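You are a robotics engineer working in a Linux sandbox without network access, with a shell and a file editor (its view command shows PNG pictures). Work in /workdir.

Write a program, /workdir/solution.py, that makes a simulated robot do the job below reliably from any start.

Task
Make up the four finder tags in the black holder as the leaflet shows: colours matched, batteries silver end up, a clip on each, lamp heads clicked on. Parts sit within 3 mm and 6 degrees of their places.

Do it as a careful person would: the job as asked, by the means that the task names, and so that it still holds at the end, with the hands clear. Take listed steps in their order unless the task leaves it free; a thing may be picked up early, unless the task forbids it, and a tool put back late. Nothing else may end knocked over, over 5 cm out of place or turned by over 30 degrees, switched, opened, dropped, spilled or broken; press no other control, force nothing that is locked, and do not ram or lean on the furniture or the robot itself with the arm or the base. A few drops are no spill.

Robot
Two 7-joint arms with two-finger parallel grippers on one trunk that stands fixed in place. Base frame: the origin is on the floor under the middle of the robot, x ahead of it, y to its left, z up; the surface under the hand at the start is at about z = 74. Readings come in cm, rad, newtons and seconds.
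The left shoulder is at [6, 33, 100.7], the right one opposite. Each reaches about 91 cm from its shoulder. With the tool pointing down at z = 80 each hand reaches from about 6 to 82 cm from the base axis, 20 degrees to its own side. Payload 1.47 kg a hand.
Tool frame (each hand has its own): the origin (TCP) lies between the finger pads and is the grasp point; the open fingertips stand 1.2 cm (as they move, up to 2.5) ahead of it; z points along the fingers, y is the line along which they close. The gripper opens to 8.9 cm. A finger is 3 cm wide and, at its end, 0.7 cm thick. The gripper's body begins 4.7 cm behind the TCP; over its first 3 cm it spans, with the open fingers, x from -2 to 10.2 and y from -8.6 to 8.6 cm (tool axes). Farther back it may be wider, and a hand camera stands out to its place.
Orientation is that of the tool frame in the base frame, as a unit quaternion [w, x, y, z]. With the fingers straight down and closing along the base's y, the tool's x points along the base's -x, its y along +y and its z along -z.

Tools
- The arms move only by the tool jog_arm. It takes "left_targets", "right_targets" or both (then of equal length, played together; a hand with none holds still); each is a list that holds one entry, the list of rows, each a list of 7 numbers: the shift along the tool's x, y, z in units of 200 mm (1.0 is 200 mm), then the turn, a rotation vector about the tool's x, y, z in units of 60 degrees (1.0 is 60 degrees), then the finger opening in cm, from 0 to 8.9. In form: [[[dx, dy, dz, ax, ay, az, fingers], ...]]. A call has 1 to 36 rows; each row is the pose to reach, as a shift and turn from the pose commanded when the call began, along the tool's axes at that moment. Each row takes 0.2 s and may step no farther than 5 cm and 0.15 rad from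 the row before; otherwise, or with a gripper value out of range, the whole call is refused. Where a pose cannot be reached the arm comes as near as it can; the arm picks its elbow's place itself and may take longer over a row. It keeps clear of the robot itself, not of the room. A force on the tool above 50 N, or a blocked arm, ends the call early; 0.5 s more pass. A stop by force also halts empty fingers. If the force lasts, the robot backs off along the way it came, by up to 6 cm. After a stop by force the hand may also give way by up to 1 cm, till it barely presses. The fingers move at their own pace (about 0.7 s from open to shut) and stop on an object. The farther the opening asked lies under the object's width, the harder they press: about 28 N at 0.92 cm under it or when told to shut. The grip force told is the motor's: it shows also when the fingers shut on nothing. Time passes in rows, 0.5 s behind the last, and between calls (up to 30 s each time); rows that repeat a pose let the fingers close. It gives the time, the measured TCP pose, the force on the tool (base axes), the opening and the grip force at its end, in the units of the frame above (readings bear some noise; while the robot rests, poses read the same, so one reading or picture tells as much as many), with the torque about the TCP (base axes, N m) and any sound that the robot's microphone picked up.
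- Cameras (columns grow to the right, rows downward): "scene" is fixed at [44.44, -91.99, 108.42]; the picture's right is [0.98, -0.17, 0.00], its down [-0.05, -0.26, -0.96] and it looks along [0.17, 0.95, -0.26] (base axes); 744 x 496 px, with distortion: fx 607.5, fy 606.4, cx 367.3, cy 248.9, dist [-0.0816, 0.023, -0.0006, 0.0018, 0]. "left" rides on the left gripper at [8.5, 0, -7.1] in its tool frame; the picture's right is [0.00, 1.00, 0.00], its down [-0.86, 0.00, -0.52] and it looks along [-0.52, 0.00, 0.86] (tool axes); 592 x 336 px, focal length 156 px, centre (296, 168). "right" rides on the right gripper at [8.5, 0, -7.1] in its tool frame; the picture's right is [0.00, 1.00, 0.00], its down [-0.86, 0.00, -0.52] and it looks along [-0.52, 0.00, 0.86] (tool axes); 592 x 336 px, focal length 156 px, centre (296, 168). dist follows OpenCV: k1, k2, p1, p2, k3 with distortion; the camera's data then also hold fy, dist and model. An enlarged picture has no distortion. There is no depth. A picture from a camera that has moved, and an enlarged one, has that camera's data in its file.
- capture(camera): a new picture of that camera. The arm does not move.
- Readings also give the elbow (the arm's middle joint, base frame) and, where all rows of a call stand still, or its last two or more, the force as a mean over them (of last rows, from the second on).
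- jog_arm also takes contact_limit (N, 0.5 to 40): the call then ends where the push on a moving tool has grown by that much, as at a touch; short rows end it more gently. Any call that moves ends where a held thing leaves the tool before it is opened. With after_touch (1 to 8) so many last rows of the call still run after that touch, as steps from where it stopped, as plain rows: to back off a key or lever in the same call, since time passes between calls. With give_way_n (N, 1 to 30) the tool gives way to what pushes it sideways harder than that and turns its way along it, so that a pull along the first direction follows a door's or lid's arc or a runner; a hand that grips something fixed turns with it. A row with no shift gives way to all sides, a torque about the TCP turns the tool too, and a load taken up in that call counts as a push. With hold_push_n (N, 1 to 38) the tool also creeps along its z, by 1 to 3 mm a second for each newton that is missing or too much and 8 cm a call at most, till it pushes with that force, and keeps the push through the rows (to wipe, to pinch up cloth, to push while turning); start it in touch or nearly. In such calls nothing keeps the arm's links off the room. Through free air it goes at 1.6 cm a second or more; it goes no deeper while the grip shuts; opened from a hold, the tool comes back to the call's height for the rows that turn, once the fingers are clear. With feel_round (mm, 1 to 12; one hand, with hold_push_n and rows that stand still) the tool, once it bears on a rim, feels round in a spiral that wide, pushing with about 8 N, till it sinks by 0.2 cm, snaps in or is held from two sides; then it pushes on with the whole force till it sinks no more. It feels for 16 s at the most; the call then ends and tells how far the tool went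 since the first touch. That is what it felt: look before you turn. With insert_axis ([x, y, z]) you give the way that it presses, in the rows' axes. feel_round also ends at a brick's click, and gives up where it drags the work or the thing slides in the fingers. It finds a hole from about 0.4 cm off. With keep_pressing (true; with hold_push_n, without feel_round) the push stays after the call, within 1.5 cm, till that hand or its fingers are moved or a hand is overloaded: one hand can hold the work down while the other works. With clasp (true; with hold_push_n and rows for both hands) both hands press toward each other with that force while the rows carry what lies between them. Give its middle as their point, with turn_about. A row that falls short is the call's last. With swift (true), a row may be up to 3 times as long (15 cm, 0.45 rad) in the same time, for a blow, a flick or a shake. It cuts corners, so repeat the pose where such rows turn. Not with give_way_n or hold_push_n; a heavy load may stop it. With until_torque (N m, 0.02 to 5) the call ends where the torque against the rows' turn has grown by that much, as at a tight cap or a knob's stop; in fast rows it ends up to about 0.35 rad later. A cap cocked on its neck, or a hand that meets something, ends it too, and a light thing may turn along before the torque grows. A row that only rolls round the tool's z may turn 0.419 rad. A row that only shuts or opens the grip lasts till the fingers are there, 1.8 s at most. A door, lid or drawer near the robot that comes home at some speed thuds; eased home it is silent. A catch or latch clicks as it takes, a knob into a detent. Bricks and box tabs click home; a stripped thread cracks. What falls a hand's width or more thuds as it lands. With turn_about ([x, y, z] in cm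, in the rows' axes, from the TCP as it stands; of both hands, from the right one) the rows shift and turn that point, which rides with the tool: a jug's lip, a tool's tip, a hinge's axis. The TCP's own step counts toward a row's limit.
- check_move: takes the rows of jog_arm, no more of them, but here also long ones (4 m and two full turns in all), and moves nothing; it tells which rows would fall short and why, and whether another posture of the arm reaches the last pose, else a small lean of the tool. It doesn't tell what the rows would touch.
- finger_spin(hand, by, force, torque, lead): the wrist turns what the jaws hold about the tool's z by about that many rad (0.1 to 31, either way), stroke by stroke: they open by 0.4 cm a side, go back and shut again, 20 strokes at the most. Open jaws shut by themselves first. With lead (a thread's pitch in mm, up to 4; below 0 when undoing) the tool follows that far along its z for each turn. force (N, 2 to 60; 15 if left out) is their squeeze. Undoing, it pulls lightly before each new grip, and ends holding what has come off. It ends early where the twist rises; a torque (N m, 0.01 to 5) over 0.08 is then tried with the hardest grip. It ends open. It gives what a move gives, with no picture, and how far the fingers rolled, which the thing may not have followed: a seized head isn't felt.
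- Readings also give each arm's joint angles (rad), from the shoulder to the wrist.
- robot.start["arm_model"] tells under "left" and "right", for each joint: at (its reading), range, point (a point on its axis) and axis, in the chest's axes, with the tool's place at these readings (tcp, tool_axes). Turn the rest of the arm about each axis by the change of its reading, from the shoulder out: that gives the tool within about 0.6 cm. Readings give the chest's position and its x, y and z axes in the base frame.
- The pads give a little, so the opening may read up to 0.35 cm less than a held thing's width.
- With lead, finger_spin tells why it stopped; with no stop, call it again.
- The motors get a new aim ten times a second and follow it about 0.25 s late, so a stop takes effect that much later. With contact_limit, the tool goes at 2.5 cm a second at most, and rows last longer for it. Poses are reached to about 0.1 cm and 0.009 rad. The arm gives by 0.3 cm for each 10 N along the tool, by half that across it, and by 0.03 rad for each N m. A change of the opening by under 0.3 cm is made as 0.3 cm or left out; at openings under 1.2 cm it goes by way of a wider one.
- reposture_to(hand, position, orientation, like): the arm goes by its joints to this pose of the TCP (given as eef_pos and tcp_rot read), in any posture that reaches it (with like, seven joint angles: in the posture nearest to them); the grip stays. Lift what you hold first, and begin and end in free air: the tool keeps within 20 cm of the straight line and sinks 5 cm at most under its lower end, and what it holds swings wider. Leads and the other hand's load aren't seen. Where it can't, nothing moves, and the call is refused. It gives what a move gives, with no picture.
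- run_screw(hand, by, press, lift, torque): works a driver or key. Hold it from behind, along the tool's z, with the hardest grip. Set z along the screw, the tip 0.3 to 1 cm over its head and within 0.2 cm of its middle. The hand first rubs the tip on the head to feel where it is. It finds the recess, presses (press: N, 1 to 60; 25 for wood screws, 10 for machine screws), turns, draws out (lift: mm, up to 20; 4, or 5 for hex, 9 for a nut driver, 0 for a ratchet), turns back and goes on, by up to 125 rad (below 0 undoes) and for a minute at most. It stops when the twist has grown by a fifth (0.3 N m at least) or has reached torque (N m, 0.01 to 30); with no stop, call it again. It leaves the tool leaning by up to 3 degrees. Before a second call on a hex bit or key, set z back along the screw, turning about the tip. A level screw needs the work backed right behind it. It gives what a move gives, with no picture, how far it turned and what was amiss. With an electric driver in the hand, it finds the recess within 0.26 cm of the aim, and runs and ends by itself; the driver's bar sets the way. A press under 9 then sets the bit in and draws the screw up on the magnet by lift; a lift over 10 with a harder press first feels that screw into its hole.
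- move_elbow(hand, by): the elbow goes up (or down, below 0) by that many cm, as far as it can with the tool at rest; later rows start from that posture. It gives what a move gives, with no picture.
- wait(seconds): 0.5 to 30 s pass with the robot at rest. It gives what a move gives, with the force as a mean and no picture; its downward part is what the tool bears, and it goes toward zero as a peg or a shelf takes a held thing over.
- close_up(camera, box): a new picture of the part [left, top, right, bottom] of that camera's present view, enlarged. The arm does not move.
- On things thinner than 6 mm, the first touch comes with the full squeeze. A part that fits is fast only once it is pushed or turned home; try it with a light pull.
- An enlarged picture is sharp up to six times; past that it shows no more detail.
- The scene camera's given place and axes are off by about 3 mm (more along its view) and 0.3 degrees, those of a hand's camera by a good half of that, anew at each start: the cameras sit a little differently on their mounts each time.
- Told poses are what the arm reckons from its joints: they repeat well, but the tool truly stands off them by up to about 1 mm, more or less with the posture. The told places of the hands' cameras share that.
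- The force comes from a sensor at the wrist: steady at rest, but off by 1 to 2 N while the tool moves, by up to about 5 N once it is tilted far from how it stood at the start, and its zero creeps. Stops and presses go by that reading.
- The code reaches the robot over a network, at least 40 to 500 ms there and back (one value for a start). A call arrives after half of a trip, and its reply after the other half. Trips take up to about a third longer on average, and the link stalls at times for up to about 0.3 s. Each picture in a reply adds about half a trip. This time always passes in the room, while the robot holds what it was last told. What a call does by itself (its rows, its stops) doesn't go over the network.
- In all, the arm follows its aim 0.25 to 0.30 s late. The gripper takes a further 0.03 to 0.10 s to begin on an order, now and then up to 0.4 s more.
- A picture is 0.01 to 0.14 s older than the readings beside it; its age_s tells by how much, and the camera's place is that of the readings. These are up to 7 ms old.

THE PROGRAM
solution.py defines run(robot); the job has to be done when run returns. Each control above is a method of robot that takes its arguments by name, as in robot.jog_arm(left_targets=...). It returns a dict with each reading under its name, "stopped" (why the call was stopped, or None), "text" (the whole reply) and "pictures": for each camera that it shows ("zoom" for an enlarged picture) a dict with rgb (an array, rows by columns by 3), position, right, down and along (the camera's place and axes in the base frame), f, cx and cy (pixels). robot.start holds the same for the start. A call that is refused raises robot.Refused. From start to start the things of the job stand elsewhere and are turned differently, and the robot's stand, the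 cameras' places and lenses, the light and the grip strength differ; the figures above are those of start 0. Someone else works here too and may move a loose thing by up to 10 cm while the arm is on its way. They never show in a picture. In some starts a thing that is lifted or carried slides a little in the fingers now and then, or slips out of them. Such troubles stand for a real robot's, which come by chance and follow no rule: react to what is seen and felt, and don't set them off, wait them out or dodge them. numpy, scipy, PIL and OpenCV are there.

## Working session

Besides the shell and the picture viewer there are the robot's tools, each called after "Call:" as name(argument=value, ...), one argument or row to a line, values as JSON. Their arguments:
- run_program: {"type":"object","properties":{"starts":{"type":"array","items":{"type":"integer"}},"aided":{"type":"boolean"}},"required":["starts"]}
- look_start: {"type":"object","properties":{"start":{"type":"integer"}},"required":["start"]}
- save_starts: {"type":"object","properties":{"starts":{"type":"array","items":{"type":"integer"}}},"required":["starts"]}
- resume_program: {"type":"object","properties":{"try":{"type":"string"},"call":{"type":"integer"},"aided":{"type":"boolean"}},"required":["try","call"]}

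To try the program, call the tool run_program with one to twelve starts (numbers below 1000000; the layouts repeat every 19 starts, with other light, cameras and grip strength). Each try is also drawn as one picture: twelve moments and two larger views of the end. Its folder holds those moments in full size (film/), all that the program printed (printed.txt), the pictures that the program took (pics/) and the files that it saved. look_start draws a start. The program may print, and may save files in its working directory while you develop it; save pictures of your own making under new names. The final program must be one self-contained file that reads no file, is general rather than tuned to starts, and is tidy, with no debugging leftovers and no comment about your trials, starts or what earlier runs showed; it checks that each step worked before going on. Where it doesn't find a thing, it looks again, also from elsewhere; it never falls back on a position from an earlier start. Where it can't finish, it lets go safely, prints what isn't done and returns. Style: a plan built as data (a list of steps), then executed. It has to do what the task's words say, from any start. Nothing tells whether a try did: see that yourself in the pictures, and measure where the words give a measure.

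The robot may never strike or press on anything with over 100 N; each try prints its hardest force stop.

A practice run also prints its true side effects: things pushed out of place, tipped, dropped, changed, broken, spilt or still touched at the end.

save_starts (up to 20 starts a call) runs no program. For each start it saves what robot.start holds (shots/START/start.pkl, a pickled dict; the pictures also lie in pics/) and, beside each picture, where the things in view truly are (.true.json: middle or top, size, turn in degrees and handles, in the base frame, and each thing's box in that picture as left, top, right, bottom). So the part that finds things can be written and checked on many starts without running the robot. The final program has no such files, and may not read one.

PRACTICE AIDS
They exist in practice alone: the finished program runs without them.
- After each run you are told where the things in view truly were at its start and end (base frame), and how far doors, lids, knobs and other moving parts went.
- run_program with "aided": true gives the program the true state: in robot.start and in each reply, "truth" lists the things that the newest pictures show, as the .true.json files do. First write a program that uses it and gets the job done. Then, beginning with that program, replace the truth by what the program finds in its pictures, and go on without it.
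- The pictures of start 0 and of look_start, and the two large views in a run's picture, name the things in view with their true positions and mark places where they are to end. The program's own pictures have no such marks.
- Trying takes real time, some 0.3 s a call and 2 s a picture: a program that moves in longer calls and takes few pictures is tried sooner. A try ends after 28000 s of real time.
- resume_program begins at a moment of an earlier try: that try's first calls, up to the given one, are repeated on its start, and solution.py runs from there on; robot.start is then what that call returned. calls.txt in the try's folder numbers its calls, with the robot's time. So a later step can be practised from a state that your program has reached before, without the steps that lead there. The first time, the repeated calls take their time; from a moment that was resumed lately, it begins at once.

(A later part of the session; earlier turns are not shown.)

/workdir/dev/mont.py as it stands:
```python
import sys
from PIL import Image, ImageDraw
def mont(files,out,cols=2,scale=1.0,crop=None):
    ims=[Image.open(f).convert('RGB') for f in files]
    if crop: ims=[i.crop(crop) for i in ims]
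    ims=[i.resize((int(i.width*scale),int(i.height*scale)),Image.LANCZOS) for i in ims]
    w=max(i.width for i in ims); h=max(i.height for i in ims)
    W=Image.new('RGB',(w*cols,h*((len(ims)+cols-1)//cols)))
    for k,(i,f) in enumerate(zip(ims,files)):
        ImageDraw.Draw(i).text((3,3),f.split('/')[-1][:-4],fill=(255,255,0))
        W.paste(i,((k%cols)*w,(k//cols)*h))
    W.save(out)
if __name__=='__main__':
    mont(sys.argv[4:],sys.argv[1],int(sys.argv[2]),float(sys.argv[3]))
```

View /workdir/start0/pics/000_scene.png

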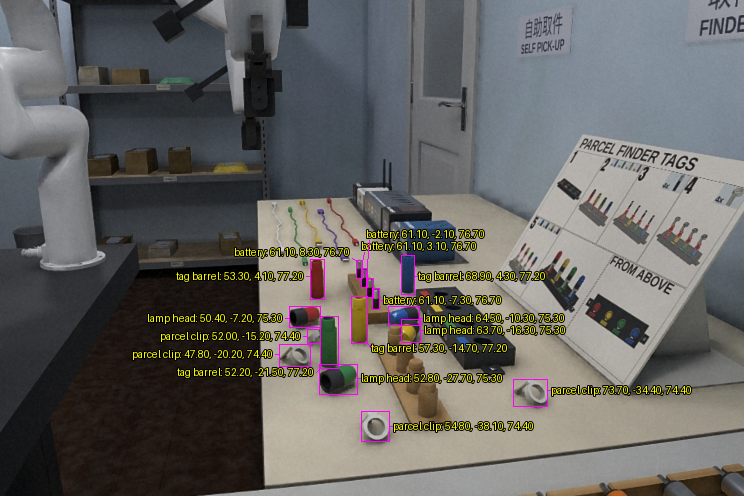

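```bash
cd /workdir && python dev/mont.py tmp/a.png 2 1.2 runs/006_start1/right0_w.png runs/006_start1/right0_z.png runs/006_start9/right1_z.png runs/006_start17/left0_z.png runs/005_start13/all0.png runs/005_start13/hole0.png; ls runs/004_start13/*.png; cat runs/005_start13/log.txt | head -20
```

```text
runs/004_start13/barrel0.png
runs/004_start13/barrel1.png
runs/004_start13/barrel2.png
runs/004_start13/barrel3.png
runs/004_start13/batt0.png
runs/004_start13/batt1.png
runs/004_start13/batt2.png
runs/004_start13/batt3.png
runs/004_start13/clip0.png
runs/004_start13/clip1.png
runs/004_start13/clip2.png
runs/004_start13/clip3.png
runs/004_start13/film.png
runs/004_start13/fing_20_-1.png
runs/004_start13/fing_20_1.png
runs/004_start13/fing_45_-1.png
runs/004_start13/fing_45_1.png
runs/004_start13/fing_89_-1.png
runs/004_start13/fing_89_1.png
runs/004_start13/gripx.png
runs/004_start13/gripy26.png
runs/004_start13/gripy45.png
runs/004_start13/gripy45z.png
runs/004_start13/gripy89.png
runs/004_start13/head0.png
runs/004_start13/head1.png
runs/004_start13/head2.png
runs/004_start13/head3.png
runs/004_start13/hole0.png
runs/004_start13/hole1.png
runs/004_start13/hole2.png
runs/004_start13/hole3.png
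runs/004_start13/peg0.png
runs/004_start13/peg1.png
runs/004_start13/peg2.png
runs/004_start13/peg3.png
shot s_head scene (500, 744, 3) 3672.7 rt 1.0
shot s_head2 scene (500, 744, 3) 3629.0 rt 1.1
shot s_barrel scene (500, 744, 3) 3690.6 rt 1.1
shot s_clip scene (500, 744, 3) 3688.1 rt 0.9
shot s_clip2 scene (500, 744, 3) 3703.1 rt 1.3
shot s_batt scene (500, 744, 3) 3700.6 rt 1.2
shot s_peg scene (500, 744, 3) 3678.2 rt 0.9
shot s_holder scene (500, 744, 3) 3658.3 rt 0.9
repost [-0.74 -0.52 -0.    2.43 -0.    1.23 -0.74] [-0.731, -0.517, -0.012, 2.428, -0.003, 1.232, -0.742] [29.97, 55.0, 99.96] 7.3 rt 2.5
repost [ 0.44  0.04  0.    1.9  -0.    1.2   0.45] [0.223, 0.042, 0.225, 1.897, -0.01, 1.204, 0.457] [49.99, -12.0, 100.02] 11.4 rt 2.2
go right [57.18  5.   96.47] err [-0.05 -0.02 -0.01] [-0.11 -0.04 -0.02] F [-0.1, 0.5, -0.4] w 8.88 q [0.485, 0.391, 0.26, 1.639, -0.421, 0.897, 0.941] stop None [] t 13.7 rt 1.3
shot all0 right (336, 592, 3) 265.1 rt 0.7
go right [56.7  -8.   94.53] err [-0.03  0.04  0.  ] [-0.   -0.04  0.  ] F [-0.2, 0.7, -0.3] w 8.88 q [0.297, 0.147, 0.215, 2.035, -0.319, 0.679, 0.724] stop None [] t 15.7 rt 1.1
shot all1 right (336, 592, 3) 265.1 rt 0.5
go right [57.18 22.   96.47] err [-0.03  0.05  0.01] [-0.11  0.08 -0.02] F [0.0, 0.7, -0.1] w 8.88 q [0.843, 1.042, 0.211, 0.553, -0.473, 1.36, 0.986] stop None [] t 19.0 rt 1.3
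shot all2 right (336, 592, 3) 265.1 rt 0.8
go right [50.05 20.   89.68] err [-0.06 -0.04  0.01] [ 0.05  0.04 -0.22] F [-0.2, 0.9, -0.6] w 8.88 q [0.838, 0.656, 0.182, 1.422, -0.606, 0.906, 1.314] stop None [] t 20.8 rt 0.7
shot rack0 right (336, 592, 3) 389.9 rt 0.5
go right [56.66 22.06 88.32] err [-2.35 -0.75  0.44] [  2.07 -10.39  -6.71] F [-0.3, 0.2, 0.0] w 8.88 q [0.771, 1.117, 0.316, 0.583, -0.361, 1.405, 0.723] stop None [] t 22.5 rt 0.9
shot rack1 right (336, 592, 3) 389.9 rt 0.5
```

View /workdir/tmp/a.png

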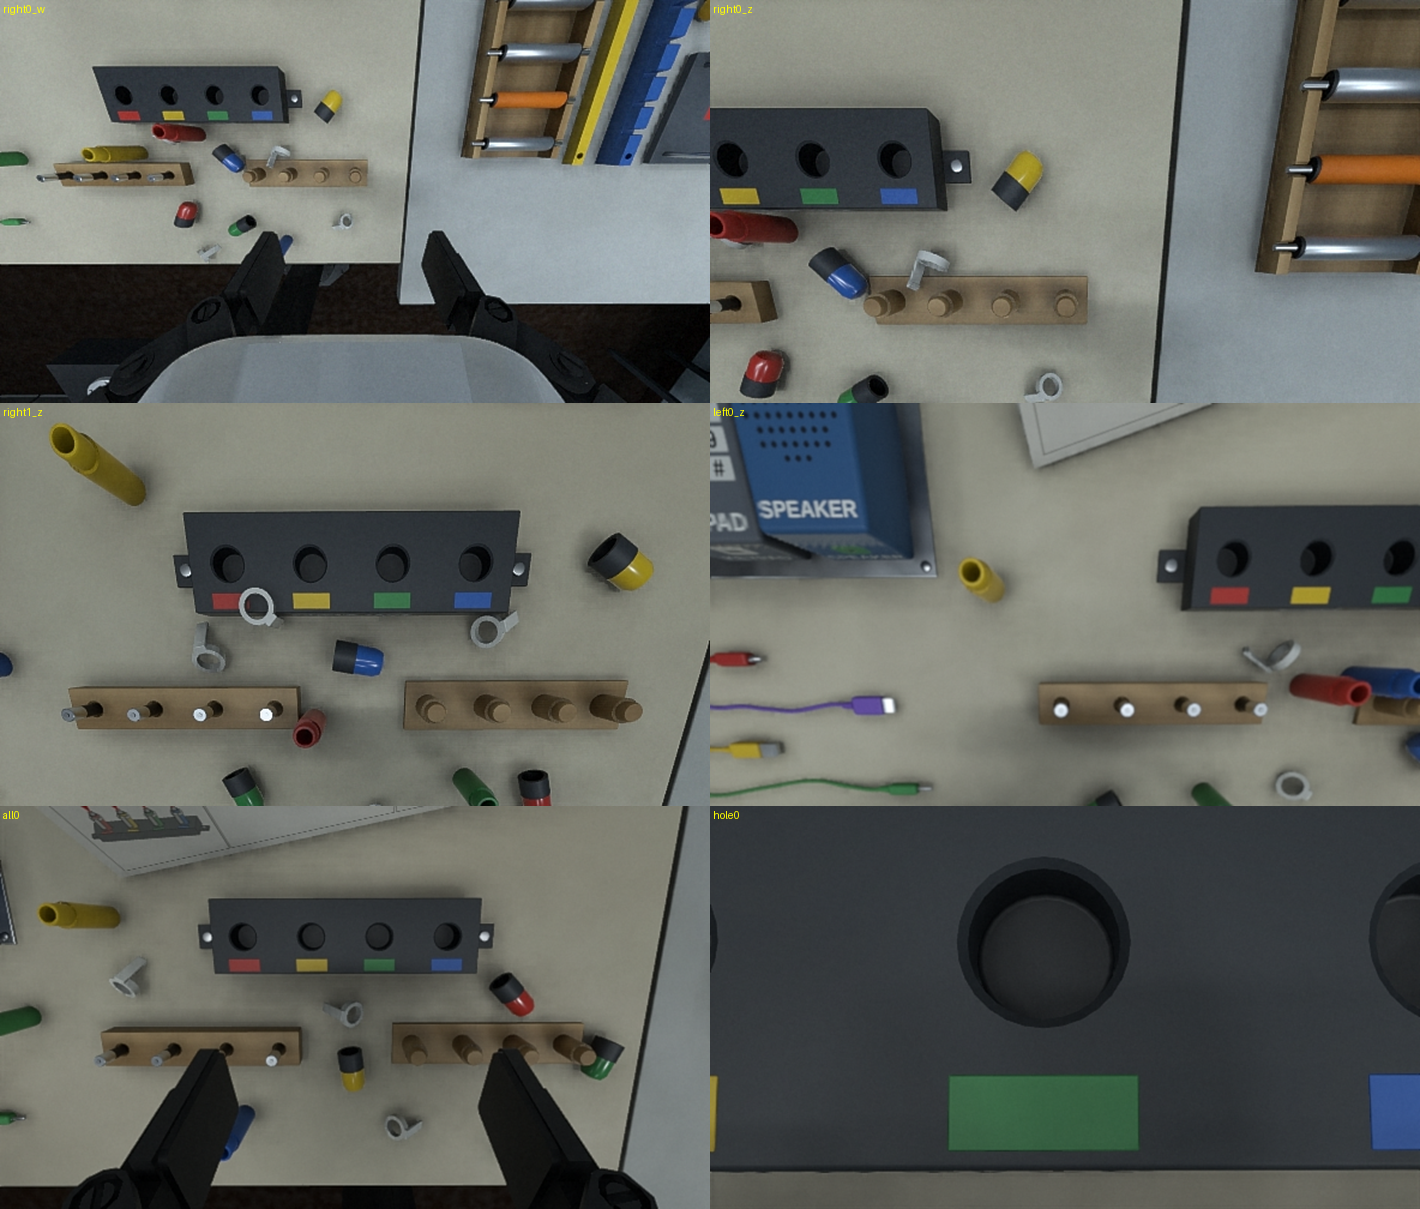

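```bash
cd /workdir && python -c "
import json,glob,pickle
for s in (0,9):
    f=glob.glob('shots/%d/pics/*scene*.true.json'%s)[0]
    t=json.load(open(f))
    t=t if isinstance(t,list) else t.get('things',t)
    for x in t: print(x)
" | cut -c1-260; ls runs/003_start13/*.png runs/002_start0/*.png
```

```text
{'name': 'tag barrel', 'centre': [53.3, 4.1, 77.2], 'size': [2.2, 2.2, 6.4], 'yaw': -170.0, 'tilt': 0, 'foot_top_z': [74.0, 80.4], 'box': [310, 259, 324, 299]}
{'name': 'battery', 'centre': [61.1, 8.3, 76.7], 'size': [1.0, 1.0, 4.4], 'yaw': -90.0, 'tilt': 0, 'foot_top_z': [74.5, 78.9], 'box': [356, 260, 362, 278]}
{'name': 'parcel clip', 'centre': [52.0, -15.2, 74.4], 'size': [2.6, 2.9, 3.1], 'yaw': 47.0, 'tilt': 42, 'foot_top_z': [72.2, 76.5], 'box': [307, 329, 320, 343]}
{'name': 'tag barrel', 'centre': [57.3, -14.7, 77.2], 'size': [2.2, 2.2, 6.4], 'yaw': 84.0, 'tilt': 0, 'foot_top_z': [74.0, 80.4], 'box': [351, 296, 367, 343]}
{'name': 'battery', 'centre': [61.1, 3.1, 76.7], 'size': [1.0, 1.0, 4.4], 'yaw': -90.0, 'tilt': 0, 'foot_top_z': [74.5, 78.9], 'box': [361, 268, 367, 287]}
{'name': 'parcel clip', 'centre': [54.8, -38.1, 74.4], 'size': [2.6, 2.9, 3.1], 'yaw': -170.0, 'tilt': 42, 'foot_top_z': [72.2, 76.5], 'box': [361, 411, 389, 441]}
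{'name': 'tag barrel', 'centre': [52.2, -21.5, 77.2], 'size': [2.2, 2.2, 6.4], 'yaw': 20.0, 'tilt': 0, 'foot_top_z': [74.0, 80.4], 'box': [320, 316, 338, 368]}
{'name': 'battery', 'centre': [61.1, -2.1, 76.7], 'size': [1.0, 1.0, 4.4], 'yaw': -90.0, 'tilt': 0, 'foot_top_z': [74.5, 78.9], 'box': [366, 278, 373, 297]}
{'name': 'parcel clip', 'centre': [73.7, -34.4, 74.4], 'size': [2.6, 2.9, 3.1], 'yaw': -156.0, 'tilt': 42, 'foot_top_z': [72.2, 76.5], 'box': [513, 379, 547, 406]}
{'name': 'tag barrel', 'centre': [68.9, 4.3, 77.2], 'size': [2.2, 2.2, 6.4], 'yaw': -70.0, 'tilt': 0, 'foot_top_z': [74.0, 80.4], 'box': [401, 255, 414, 294]}
{'name': 'battery', 'centre': [61.1, -7.3, 76.7], 'size': [1.0, 1.0, 4.4], 'yaw': -90.0, 'tilt': 0, 'foot_top_z': [74.5, 78.9], 'box': [372, 288, 379, 309]}
{'name': 'parcel clip', 'centre': [47.8, -20.2, 74.4], 'size': [2.6, 2.9, 3.1], 'yaw': -129.0, 'tilt': 42, 'foot_top_z': [72.2, 76.5], 'box': [279, 344, 310, 366]}
{'name': 'lamp head', 'centre': [50.4, -7.2, 75.3], 'size': [2.6, 2.6, 4.2], 'yaw': 26.0, 'tilt': 92, 'foot_top_z': [73.9, 76.6], 'box': [289, 306, 320, 327]}
{'name': 'lamp head', 'centre': [63.7, -16.3, 75.3], 'size': [2.6, 2.6, 4.2], 'yaw': -120.0, 'tilt': 92, 'foot_top_z': [73.9, 76.6], 'box': [401, 319, 420, 342]}
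{'name': 'lamp head', 'centre': [52.8, -27.7, 75.3], 'size': [2.6, 2.6, 4.2], 'yaw': 33.0, 'tilt': 92, 'foot_top_z': [73.9, 76.6], 'box': [319, 364, 357, 394]}
{'name': 'lamp head', 'centre': [64.5, -10.3, 75.3], 'size': [2.6, 2.6, 4.2], 'yaw': -158.0, 'tilt': 92, 'foot_top_z': [73.9, 76.6], 'box': [388, 306, 419, 325]}
{'name': 'tag barrel', 'centre': [49.7, 4.5, 77.2], 'size': [2.2, 2.2, 6.4], 'yaw': 86.0, 'tilt': 0, 'foot_top_z': [74.0, 80.4], 'box': [332, 309, 348, 356]}
{'name': 'battery', 'centre': [51.1, 23.3, 76.7], 'size': [1.0, 1.0, 4.4], 'yaw': -90.0, 'tilt': 0, 'foot_top_z': [74.5, 78.9], 'box': [247, 366, 258, 393]}
{'name': 'parcel clip', 'centre': [56.2, 13.4, 74.4], 'size': [2.6, 2.9, 3.1], 'yaw': 102.0, 'tilt': 42, 'foot_top_z': [72.2, 76.5], 'box': [252, 349, 283, 369]}
{'name': 'tag barrel', 'centre': [67.8, 18.0, 77.2], 'size': [2.2, 2.2, 6.4], 'yaw': -160.0, 'tilt': 0, 'foot_top_z': [74.0, 80.4], 'box': [168, 318, 187, 366]}
{'name': 'battery', 'centre': [51.1, 18.1, 76.7], 'size': [1.0, 1.0, 4.4], 'yaw': -90.0, 'tilt': 0, 'foot_top_z': [74.5, 78.9], 'box': [272, 351, 282, 377]}
{'name': 'parcel clip', 'centre': [57.8, -11.0, 74.4], 'size': [2.6, 2.9, 3.1], 'yaw': 24.0, 'tilt': 43, 'foot_top_z': [72.2, 76.5], 'box': [334, 299, 350, 315]}
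{'name': 'tag barrel', 'centre': [43.9, -9.8, 77.2], 'size': [2.2, 2.2, 6.4], 'yaw': -88.0, 'tilt': 0, 'foot_top_z': [74.0, 80.4], 'box': [408, 288, 422, 330]}
{'name': 'battery', 'centre': [51.1, 12.9, 76.7], 'size': [1.0, 1.0, 4.4], 'yaw': -90.0, 'tilt': 0, 'foot_top_z': [74.5, 78.9], 'box': [296, 338, 304, 362]}
{'name': 'parcel clip', 'centre': [39.6, -1.9, 74.4], 'size': [2.6, 2.9, 3.1], 'yaw': -46.0, 'tilt': 42, 'foot_top_z': [72.2, 76.5], 'box': [409, 333, 437, 351]}
{'name': 'tag barrel', 'centre': [54.8, 32.3, 77.2], 'size': [2.2, 2.2, 6.4], 'yaw': -29.0, 'tilt': 0, 'foot_top_z': [74.0, 80.4], 'box': [163, 374, 187, 436]}
{'name': 'battery', 'centre': [51.1, 7.7, 76.7], 'size': [1.0, 1.0, 4.4], 'yaw': -90.0, 'tilt': 0, 'foot_top_z': [74.5, 78.9], 'box': [316, 325, 324, 349]}
{'name': 'parcel clip', 'centre': [59.0, 8.1, 75.8], 'size': [2.6, 2.9, 3.1], 'yaw': -42.0, 'tilt': 0, 'foot_top_z': [74.2, 77.3], 'box': [261, 326, 282, 349]}
{'name': 'lamp head', 'centre': [42.7, -16.4, 75.3], 'size': [2.6, 2.6, 4.2], 'yaw': -163.0, 'tilt': 92, 'foot_top_z': [73.9, 76.6], 'box': [424, 301, 450, 318]}
{'name': 'lamp head', 'centre': [62.2, -20.2, 75.3], 'size': [2.6, 2.6, 4.2], 'yaw': -121.0, 'tilt': 92, 'foot_top_z': [73.9, 76.6], 'box': [332, 283, 356, 298]}
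{'name': 'lamp head', 'centre': [42.9, 11.2, 75.3], 'size': [2.6, 2.6, 4.2], 'yaw': -158.0, 'tilt': 92, 'foot_top_z': [73.9, 76.6], 'box': [344, 360, 377, 381]}
{'name': 'lamp head', 'centre': [55.1, 0.4, 75.3], 'size': [2.6, 2.6, 4.2], 'yaw': -100.0, 'tilt': 92, 'foot_top_z': [73.9, 76.6], 'box': [306, 320, 332, 342]}
runs/002_start0/film.png
runs/002_start0/z0.png
runs/002_start0/z1.png
runs/002_start0/z2.png
runs/002_start0/z3.png
runs/002_start0/z4.png
runs/002_start0/z5.png
runs/002_start0/z6.png
runs/002_start0/z7.png
runs/002_start0/z8.png
runs/003_start13/clip1.png
runs/003_start13/film.png
runs/003_start13/grip_a.png
runs/003_start13/grip_b.png
runs/003_start13/grip_c.png
runs/003_start13/grip_d.png
runs/003_start13/head1.png
runs/003_start13/wide.png
runs/003_start13/wide2.png
runs/003_start13/wide26.png
```

```bash
cd /workdir && python dev/mont.py tmp/a.png 3 0.7 runs/002_start0/z[0-8].png; python dev/mont.py tmp/b.png 4 0.65 runs/004_start13/{clip,head,barrel}[0-3].png runs/004_start13/{hole,batt}[0-1].png
```

```text
(no output)
```

View /workdir/tmp/a.png

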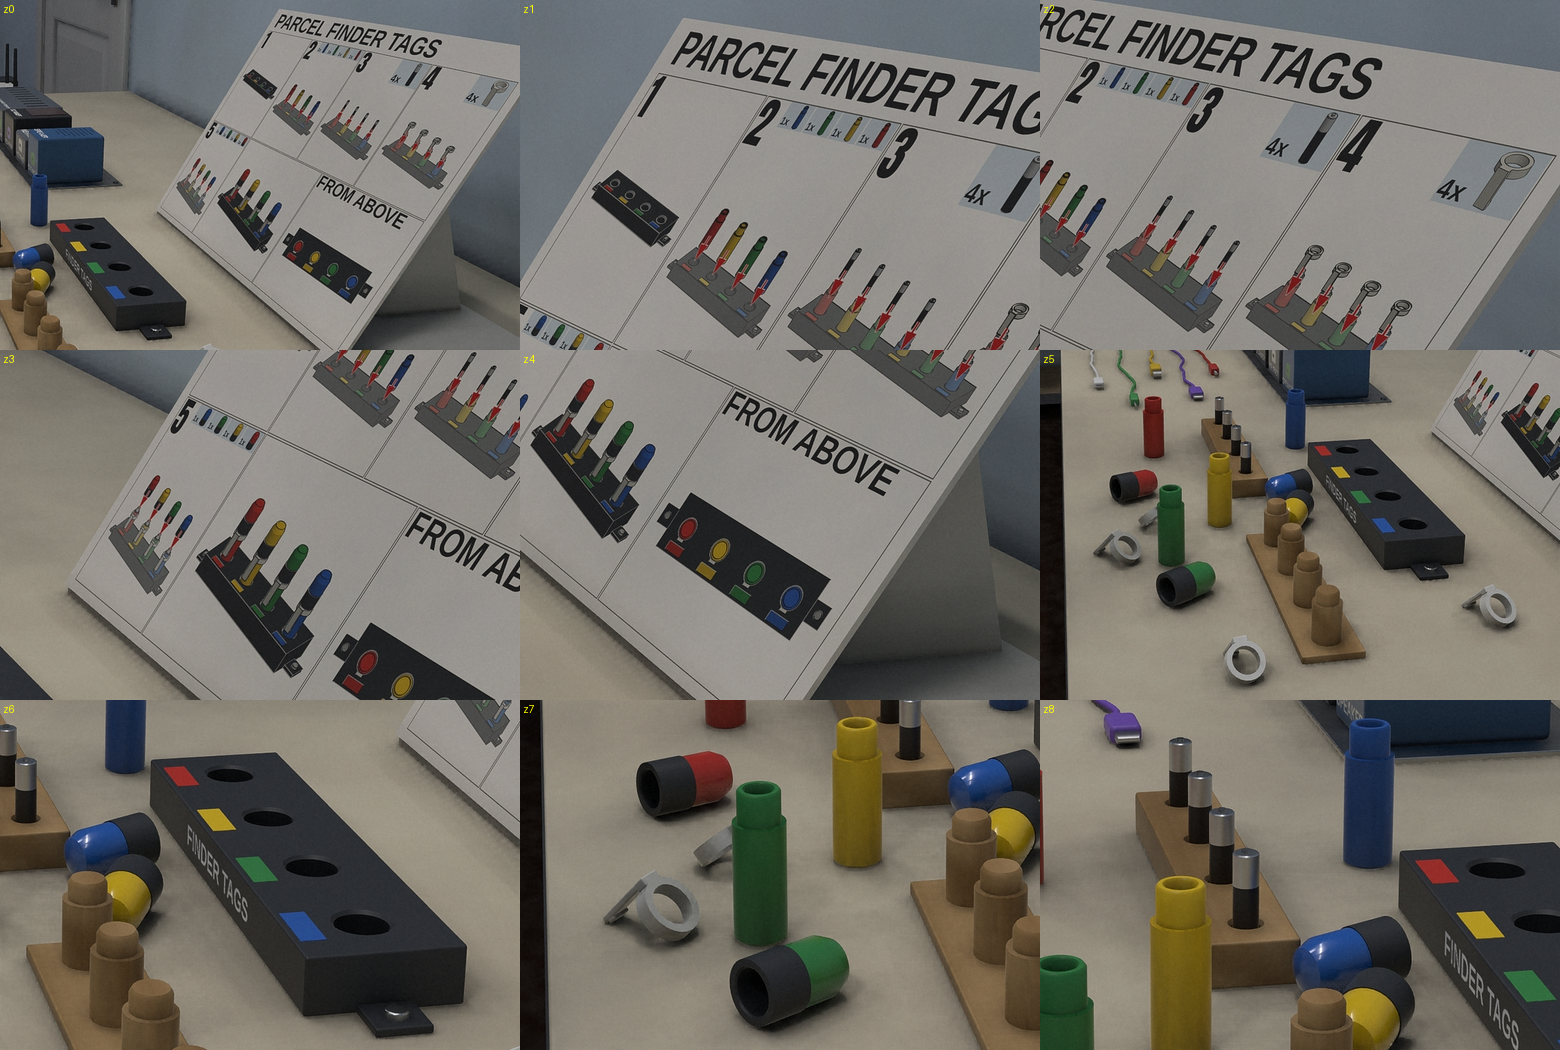

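View /workdir/tmp/b.png

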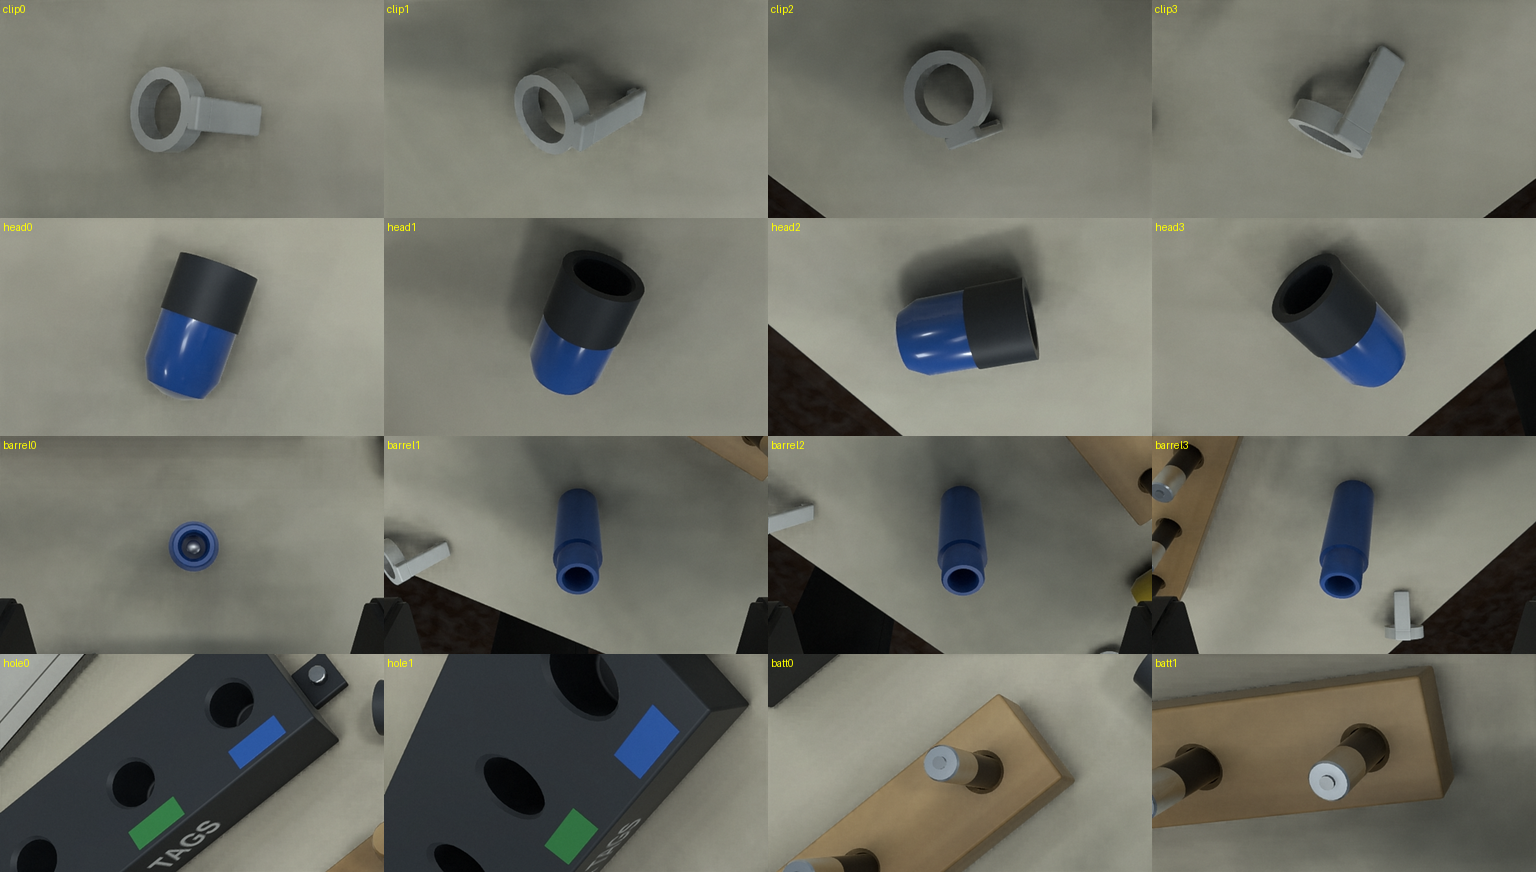

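```bash
cd /workdir && python - <<'E'
import pickle,numpy as np
for s in range(19):
    d=pickle.load(open('shots/%d/start.pkl'%s,'rb'))
    print(s,d['left_eef_pos'],d['right_eef_pos'],np.round(d['left_joint angles'],1)[[0,2,6]],np.round(d['right_joint angles'],1)[[0,2,6]],d['chest position'],d['pictures']['scene']['position'],d['pictures']['left']['f'],d['pictures']['right']['f'])
E
cat dev/c3.py; cat dev/c1.py | head -40
```

```text
0 [43.48, 15.94, 99.33] [44.83, -22.1, 106.72] [ 0.7 -0.2 -2.7] [ 1.7 -1.  -2.3] [0.0, -0.01, 100.71] [ 44.44 -91.99 108.42] 156.0 156.0
1 [40.86, 21.76, 109.28] [42.6, -18.01, 103.21] [ 0.9 -0.5 -2.6] [ 1.4 -0.9 -2.4] [0.0, 0.01, 100.69] [ 47.71  83.59 106.28] 156.0 156.0
2 [42.1, 19.15, 103.11] [48.74, -24.49, 99.3] [ 0.7 -0.3 -2.7] [ 1.3 -1.  -2.7] [-0.02, 0.03, 100.69] [ -4.53 110.15 123.85] 156.0 156.0
3 [46.25, 1.86, 99.23] [36.75, -28.12, 108.37] [ 0.4  0.3 -2.5] [ 1.3 -0.7 -2.4] [0.01, -0.02, 100.7] [   3.53 -124.29  121.29] 156.0 156.0
4 [44.06, 14.13, 99.22] [42.1, -19.26, 104.01] [ 0.7 -0.2 -2.6] [ 1.4 -0.9 -2.4] [-0.0, 0.02, 100.69] [ 24.46  71.45 118.4 ] 156.0 156.0
5 [42.53, 18.21, 102.56] [43.35, -16.25, 106.32] [ 0.7 -0.3 -2.7] [ 1.5 -0.9 -2.4] [0.02, -0.0, 100.68] [ -4.3  106.15 121.47] 156.0 156.0
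6 [40.15, 22.99, 109.28] [45.24, -9.87, 101.39] [ 1.1 -0.6 -2.5] [ 0.5  0.  -2.6] [-0.01, -0.0, 100.71] [ 41.11 -82.22 106.04] 156.0 156.0
7 [41.7, 20.0, 107.82] [42.8, -17.64, 104.64] [ 0.7 -0.3 -2.7] [ 1.5 -0.9 -2.4] [-0.0, 0.02, 100.7] [ 16.71 -71.68 112.42] 156.0 156.0
8 [43.55, 15.65, 99.67] [49.42, -20.08, 98.7] [ 0.7 -0.2 -2.7] [ 0.4 -0.1 -2.8] [0.0, 0.01, 100.71] [  24.41 -112.6   137.17] 156.0 156.0
9 [40.21, 22.9, 104.23] [42.37, -18.64, 107.64] [ 0.6 -0.3 -2.7] [ 1.4 -0.8 -2.4] [-0.0, 0.01, 100.72] [  9.42  76.38 107.99] 156.0 156.0
10 [46.46, 28.25, 101.4] [42.37, -18.6, 101.95] [ 1.3 -1.  -2.7] [ 1.4 -0.9 -2.4] [-0.01, 0.02, 100.69] [  38.64 -118.12  124.22] 156.0 156.0
11 [43.8, 14.9, 104.38] [36.78, -13.56, 108.93] [ 0.7 -0.2 -2.7] [ 1.  -0.4 -2.4] [-0.0, 0.0, 100.7] [ 28.13 -89.91 105.63] 156.0 156.0
12 [43.3, 16.3, 103.53] [42.02, -19.47, 104.91] [ 0.7 -0.2 -2.7] [ 1.4 -0.8 -2.4] [-0.01, 0.01, 100.69] [ 16.57 -82.3  111.43] 156.0 156.0
13 [45.05, 32.64, 105.94] [52.83, -5.71, 102.57] [-1.   0.8  2.9] [ 0.   0.6 -2.5] [0.01, 0.0, 100.71] [ 20.21 -65.09 106.83] 156.0 156.0
14 [44.28, 13.36, 98.67] [46.68, -19.56, 98.66] [ 0.7 -0.2 -2.6] [ 1.8 -1.2 -2.3] [-0.01, -0.0, 100.7] [ -22.43 -107.31  125.79] 156.0 156.0
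15 [43.93, 14.53, 101.28] [48.35, -25.2, 101.87] [ 0.7 -0.2 -2.6] [ 1.6 -1.2 -2.5] [-0.0, 0.01, 100.72] [ 36.72 101.79 135.77] 156.0 156.0
16 [39.2, 24.53, 109.22] [38.47, -7.4, 108.41] [ 1.5 -0.8 -2.3] [ 0.7 -0.  -2.5] [-0.01, 0.01, 100.68] [  2.57 -71.66 112.73] 156.0 156.0
17 [38.51, 7.14, 106.53] [43.23, -31.28, 104.98] [ 0.8 -0.1 -2.4] [ 1.1 -0.8 -2.7] [0.01, 0.01, 100.71] [ 46.46 -97.44 112.57] 156.0 156.0
18 [44.72, 12.02, 100.07] [43.03, -31.6, 105.24] [ 0.7 -0.2 -2.6] [-1.1  0.9  2.7] [-0.01, 0.01, 100.72] [ 15.31 100.07 108.96] 156.0 156.0
exec(open('dev/c1.py').read().split('def holder')[0])
P=pickle.load(open('tmp/p2.pkl','rb'))
class Lines:
    def __init__(s,L): s.e=joined([line_samples(np.array(a,float),np.array(b,float),.06) for a,b in L])
    def edges(s,eye): return s.e[0],s.e[1],np.ones(len(s.e[0]),bool)
    def hit(s,e,r): return np.full(len(r),np.inf)
def fl(p,w):
    t=tipz(w); L=[]
    for sg in(-1,1):
        y=w/2
        L+=[((-1.1,sg*y,t+p['pt']),(1.1,sg*y,t+p['pt'])),((p['pf'],sg*y,t-.5),(p['pf'],sg*y,t-1.3)),((p['on'],sg*(y+p['ot']),t-.35),(p['on'],sg*(y+p['ot']),t-1.0)),((1.4,sg*(y+.3),t+p['cz']),(1.4,sg*(y+.6),t+p['cz']))]
    return Lines(L)
p=dict(pt=-.05,pf=-1.5,on=1.55,ot=.72,cz=0.); s={k:.2 for k in p}
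add6(p,s,'m',[P['m'+k] for k in 'xyzabc'],sg=(.1,.02,.03)+(.001,)*3)
views=[V(f) for f in sorted(glob.glob(R4+'fing*.pkl'))]
for v in views: v.w=float(v.name.split('_')[-2])/10; print(v.read['right_opening'],end=' ')
def scene(p,v):
    w=v.read['right_opening']; return v.told@six(p,'m'),[(fl(p,w),v.tool)],[]
p=solve(p,s,scene,views,sched=(8,6,4,3,2,1.5,1.2,1),draw='tmp/a.png')
add6(p,s,'m',[P['m'+k] for k in 'xyzabc'],sg=(.3,.02,.3)+(.003,)*3)
p=solve(p,s,scene,views,sched=(3,2,1.5,1.2,1))
exec(open('dev/calib.py').read())
import functools
fingers=functools.lru_cache(None)(fingers)
Shape.__init__.__defaults__=((),(),0.15)
Lathe.surface=lambda s,sp: np.zeros((1,3)); Block.surface=lambda s,sp: np.zeros((1,3))
R4,R5='runs/004_start13/','runs/005_start13/'
def holder(p):
    ys=[p['hp']*k for k in(1.5,.5,-.5,-1.5)]; H=p['H']; L=[];C=[]
    for y in ys:
        C+=[((0,y,H),p['rc']),((0,y,H-p['ch']),p['rh'])]
        c=[(p['px0'],y-p['pw'],H+p['pz']),(p['px1'],y-p['pw'],H+p['pz']),(p['px1'],y+p['pw'],H+p['pz']),(p['px0'],y+p['pw'],H+p['pz'])]; L+=list(zip(c,c[1:]+c[:1]))
    return Shape([Block([p['x0'],-p['L'],0],[p['x1'],p['L'],H])]+[Block([-p['tw'],s*p['L'],0],[p['tw'],s*p['tl'],p['th']]) for s in(-1,1)],C,L,.3)
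def rack(p): return Shape([Block([-p['rw'],-p['rl'],0],[p['rw'],p['rl'],p['rH']])],[((0,y,p['rH']),p['rr']) for y in(7.8,2.6,-2.6,-7.8)],spacing=.3)
def batt(p): return Shape([Lathe([(0,0),(p['br'],0),(p['br'],p['bs']),(p['br'],p['bh']),(0,p['bh'])],rims=(2,3),walls=(1,2))])
def pegs(p): return Shape([Block([-p['gw'],-p['gl'],0],[p['gw'],p['gl'],p['gH']])]+[Lathe([(0,p['gH']),(p['g1'],p['gH']),(p['g1'],p['gz1']),(p['g2'],p['gz1']),(p['g2'],p['gz2']-.25),(p['g3'],p['gz2']),(0,p['gz2'])],rims=(1,2,5),walls=(1,3),at=(0,y*p['gp'],0)) for y in(-1.5,-.5,.5,1.5)],spacing=.3)
p=dict(H=2.6,rc=1.3,rh=1.15,ch=.15,px0=-2.95,px1=-1.9,pw=1.3,pz=.02,x0=-3.2,x1=3.1,L=11,tw=1,tl=12.7,th=.3,rw=1.6,rl=9.6,rH=1.9,rr=.68,br=.52,bs=2.9,bh=4.3,gw=1.9,gl=8.9,gH=.4,g1=1.1,gz1=3.4,g2=.85,gz2=4.4,g3=.65,gp=4.4,hx=61.1,hy=5.5,hc=0,tz=74,rx=51.1,ry=20.5,gx=51.1,gy=-8.)
p.update(pickle.load(open('tmp/p1.pkl','rb'))); p.update(hp=6.2,H=2.5,rc=1.3,rh=1.15,ch=.15,px0=-3.1,px1=-2.0,pw=1.4,x0=-3.4,x1=3.4,L=12.1,tw=1.1,tl=14,th=.3,hx=62.1,hy=6.05); q=dict(p)
s={k:.2 for k in p}; s['hc']=.01; s['pz']=0
add6(p,s,'m',sg=(.3,)*3+(.005,)*3); p.update(q)
views=[V(R5+n+'.pkl') for n in 'all0 all1 all2 rack0 rack1 hold0 hold1 hold2 hole0 hole1 pegs0 pegs1 peg0 batt0 batt1'.split()]
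def scene(p,v):
    B=batt(p)
    return v.told@six(p,'m'),[(holder(p),pose([p['hx'],p['hy'],p['tz']],turn([0,0,p['hc']]))),(rack(p),pose([p['rx'],p['ry'],p['tz']])),(pegs(p),pose([p['gx'],p['gy'],p['tz']]))]+[(B,pose([p['rx'],p['ry']+y,p['tz']+.5])) for y in(7.8,2.6,-2.6,-7.8)],[(fingers(8.9),v.tool)]
p=solve(p,s,scene,views[:3]+views[5:7]+views[10:11],sched=(6,4,3,2))
p=solve(p,s,scene,views,sched=(5,3,2,1.5,1.2,1),draw='tmp/a.png')
pickle.dump(p,open('tmp/p2.pkl','wb'))
```

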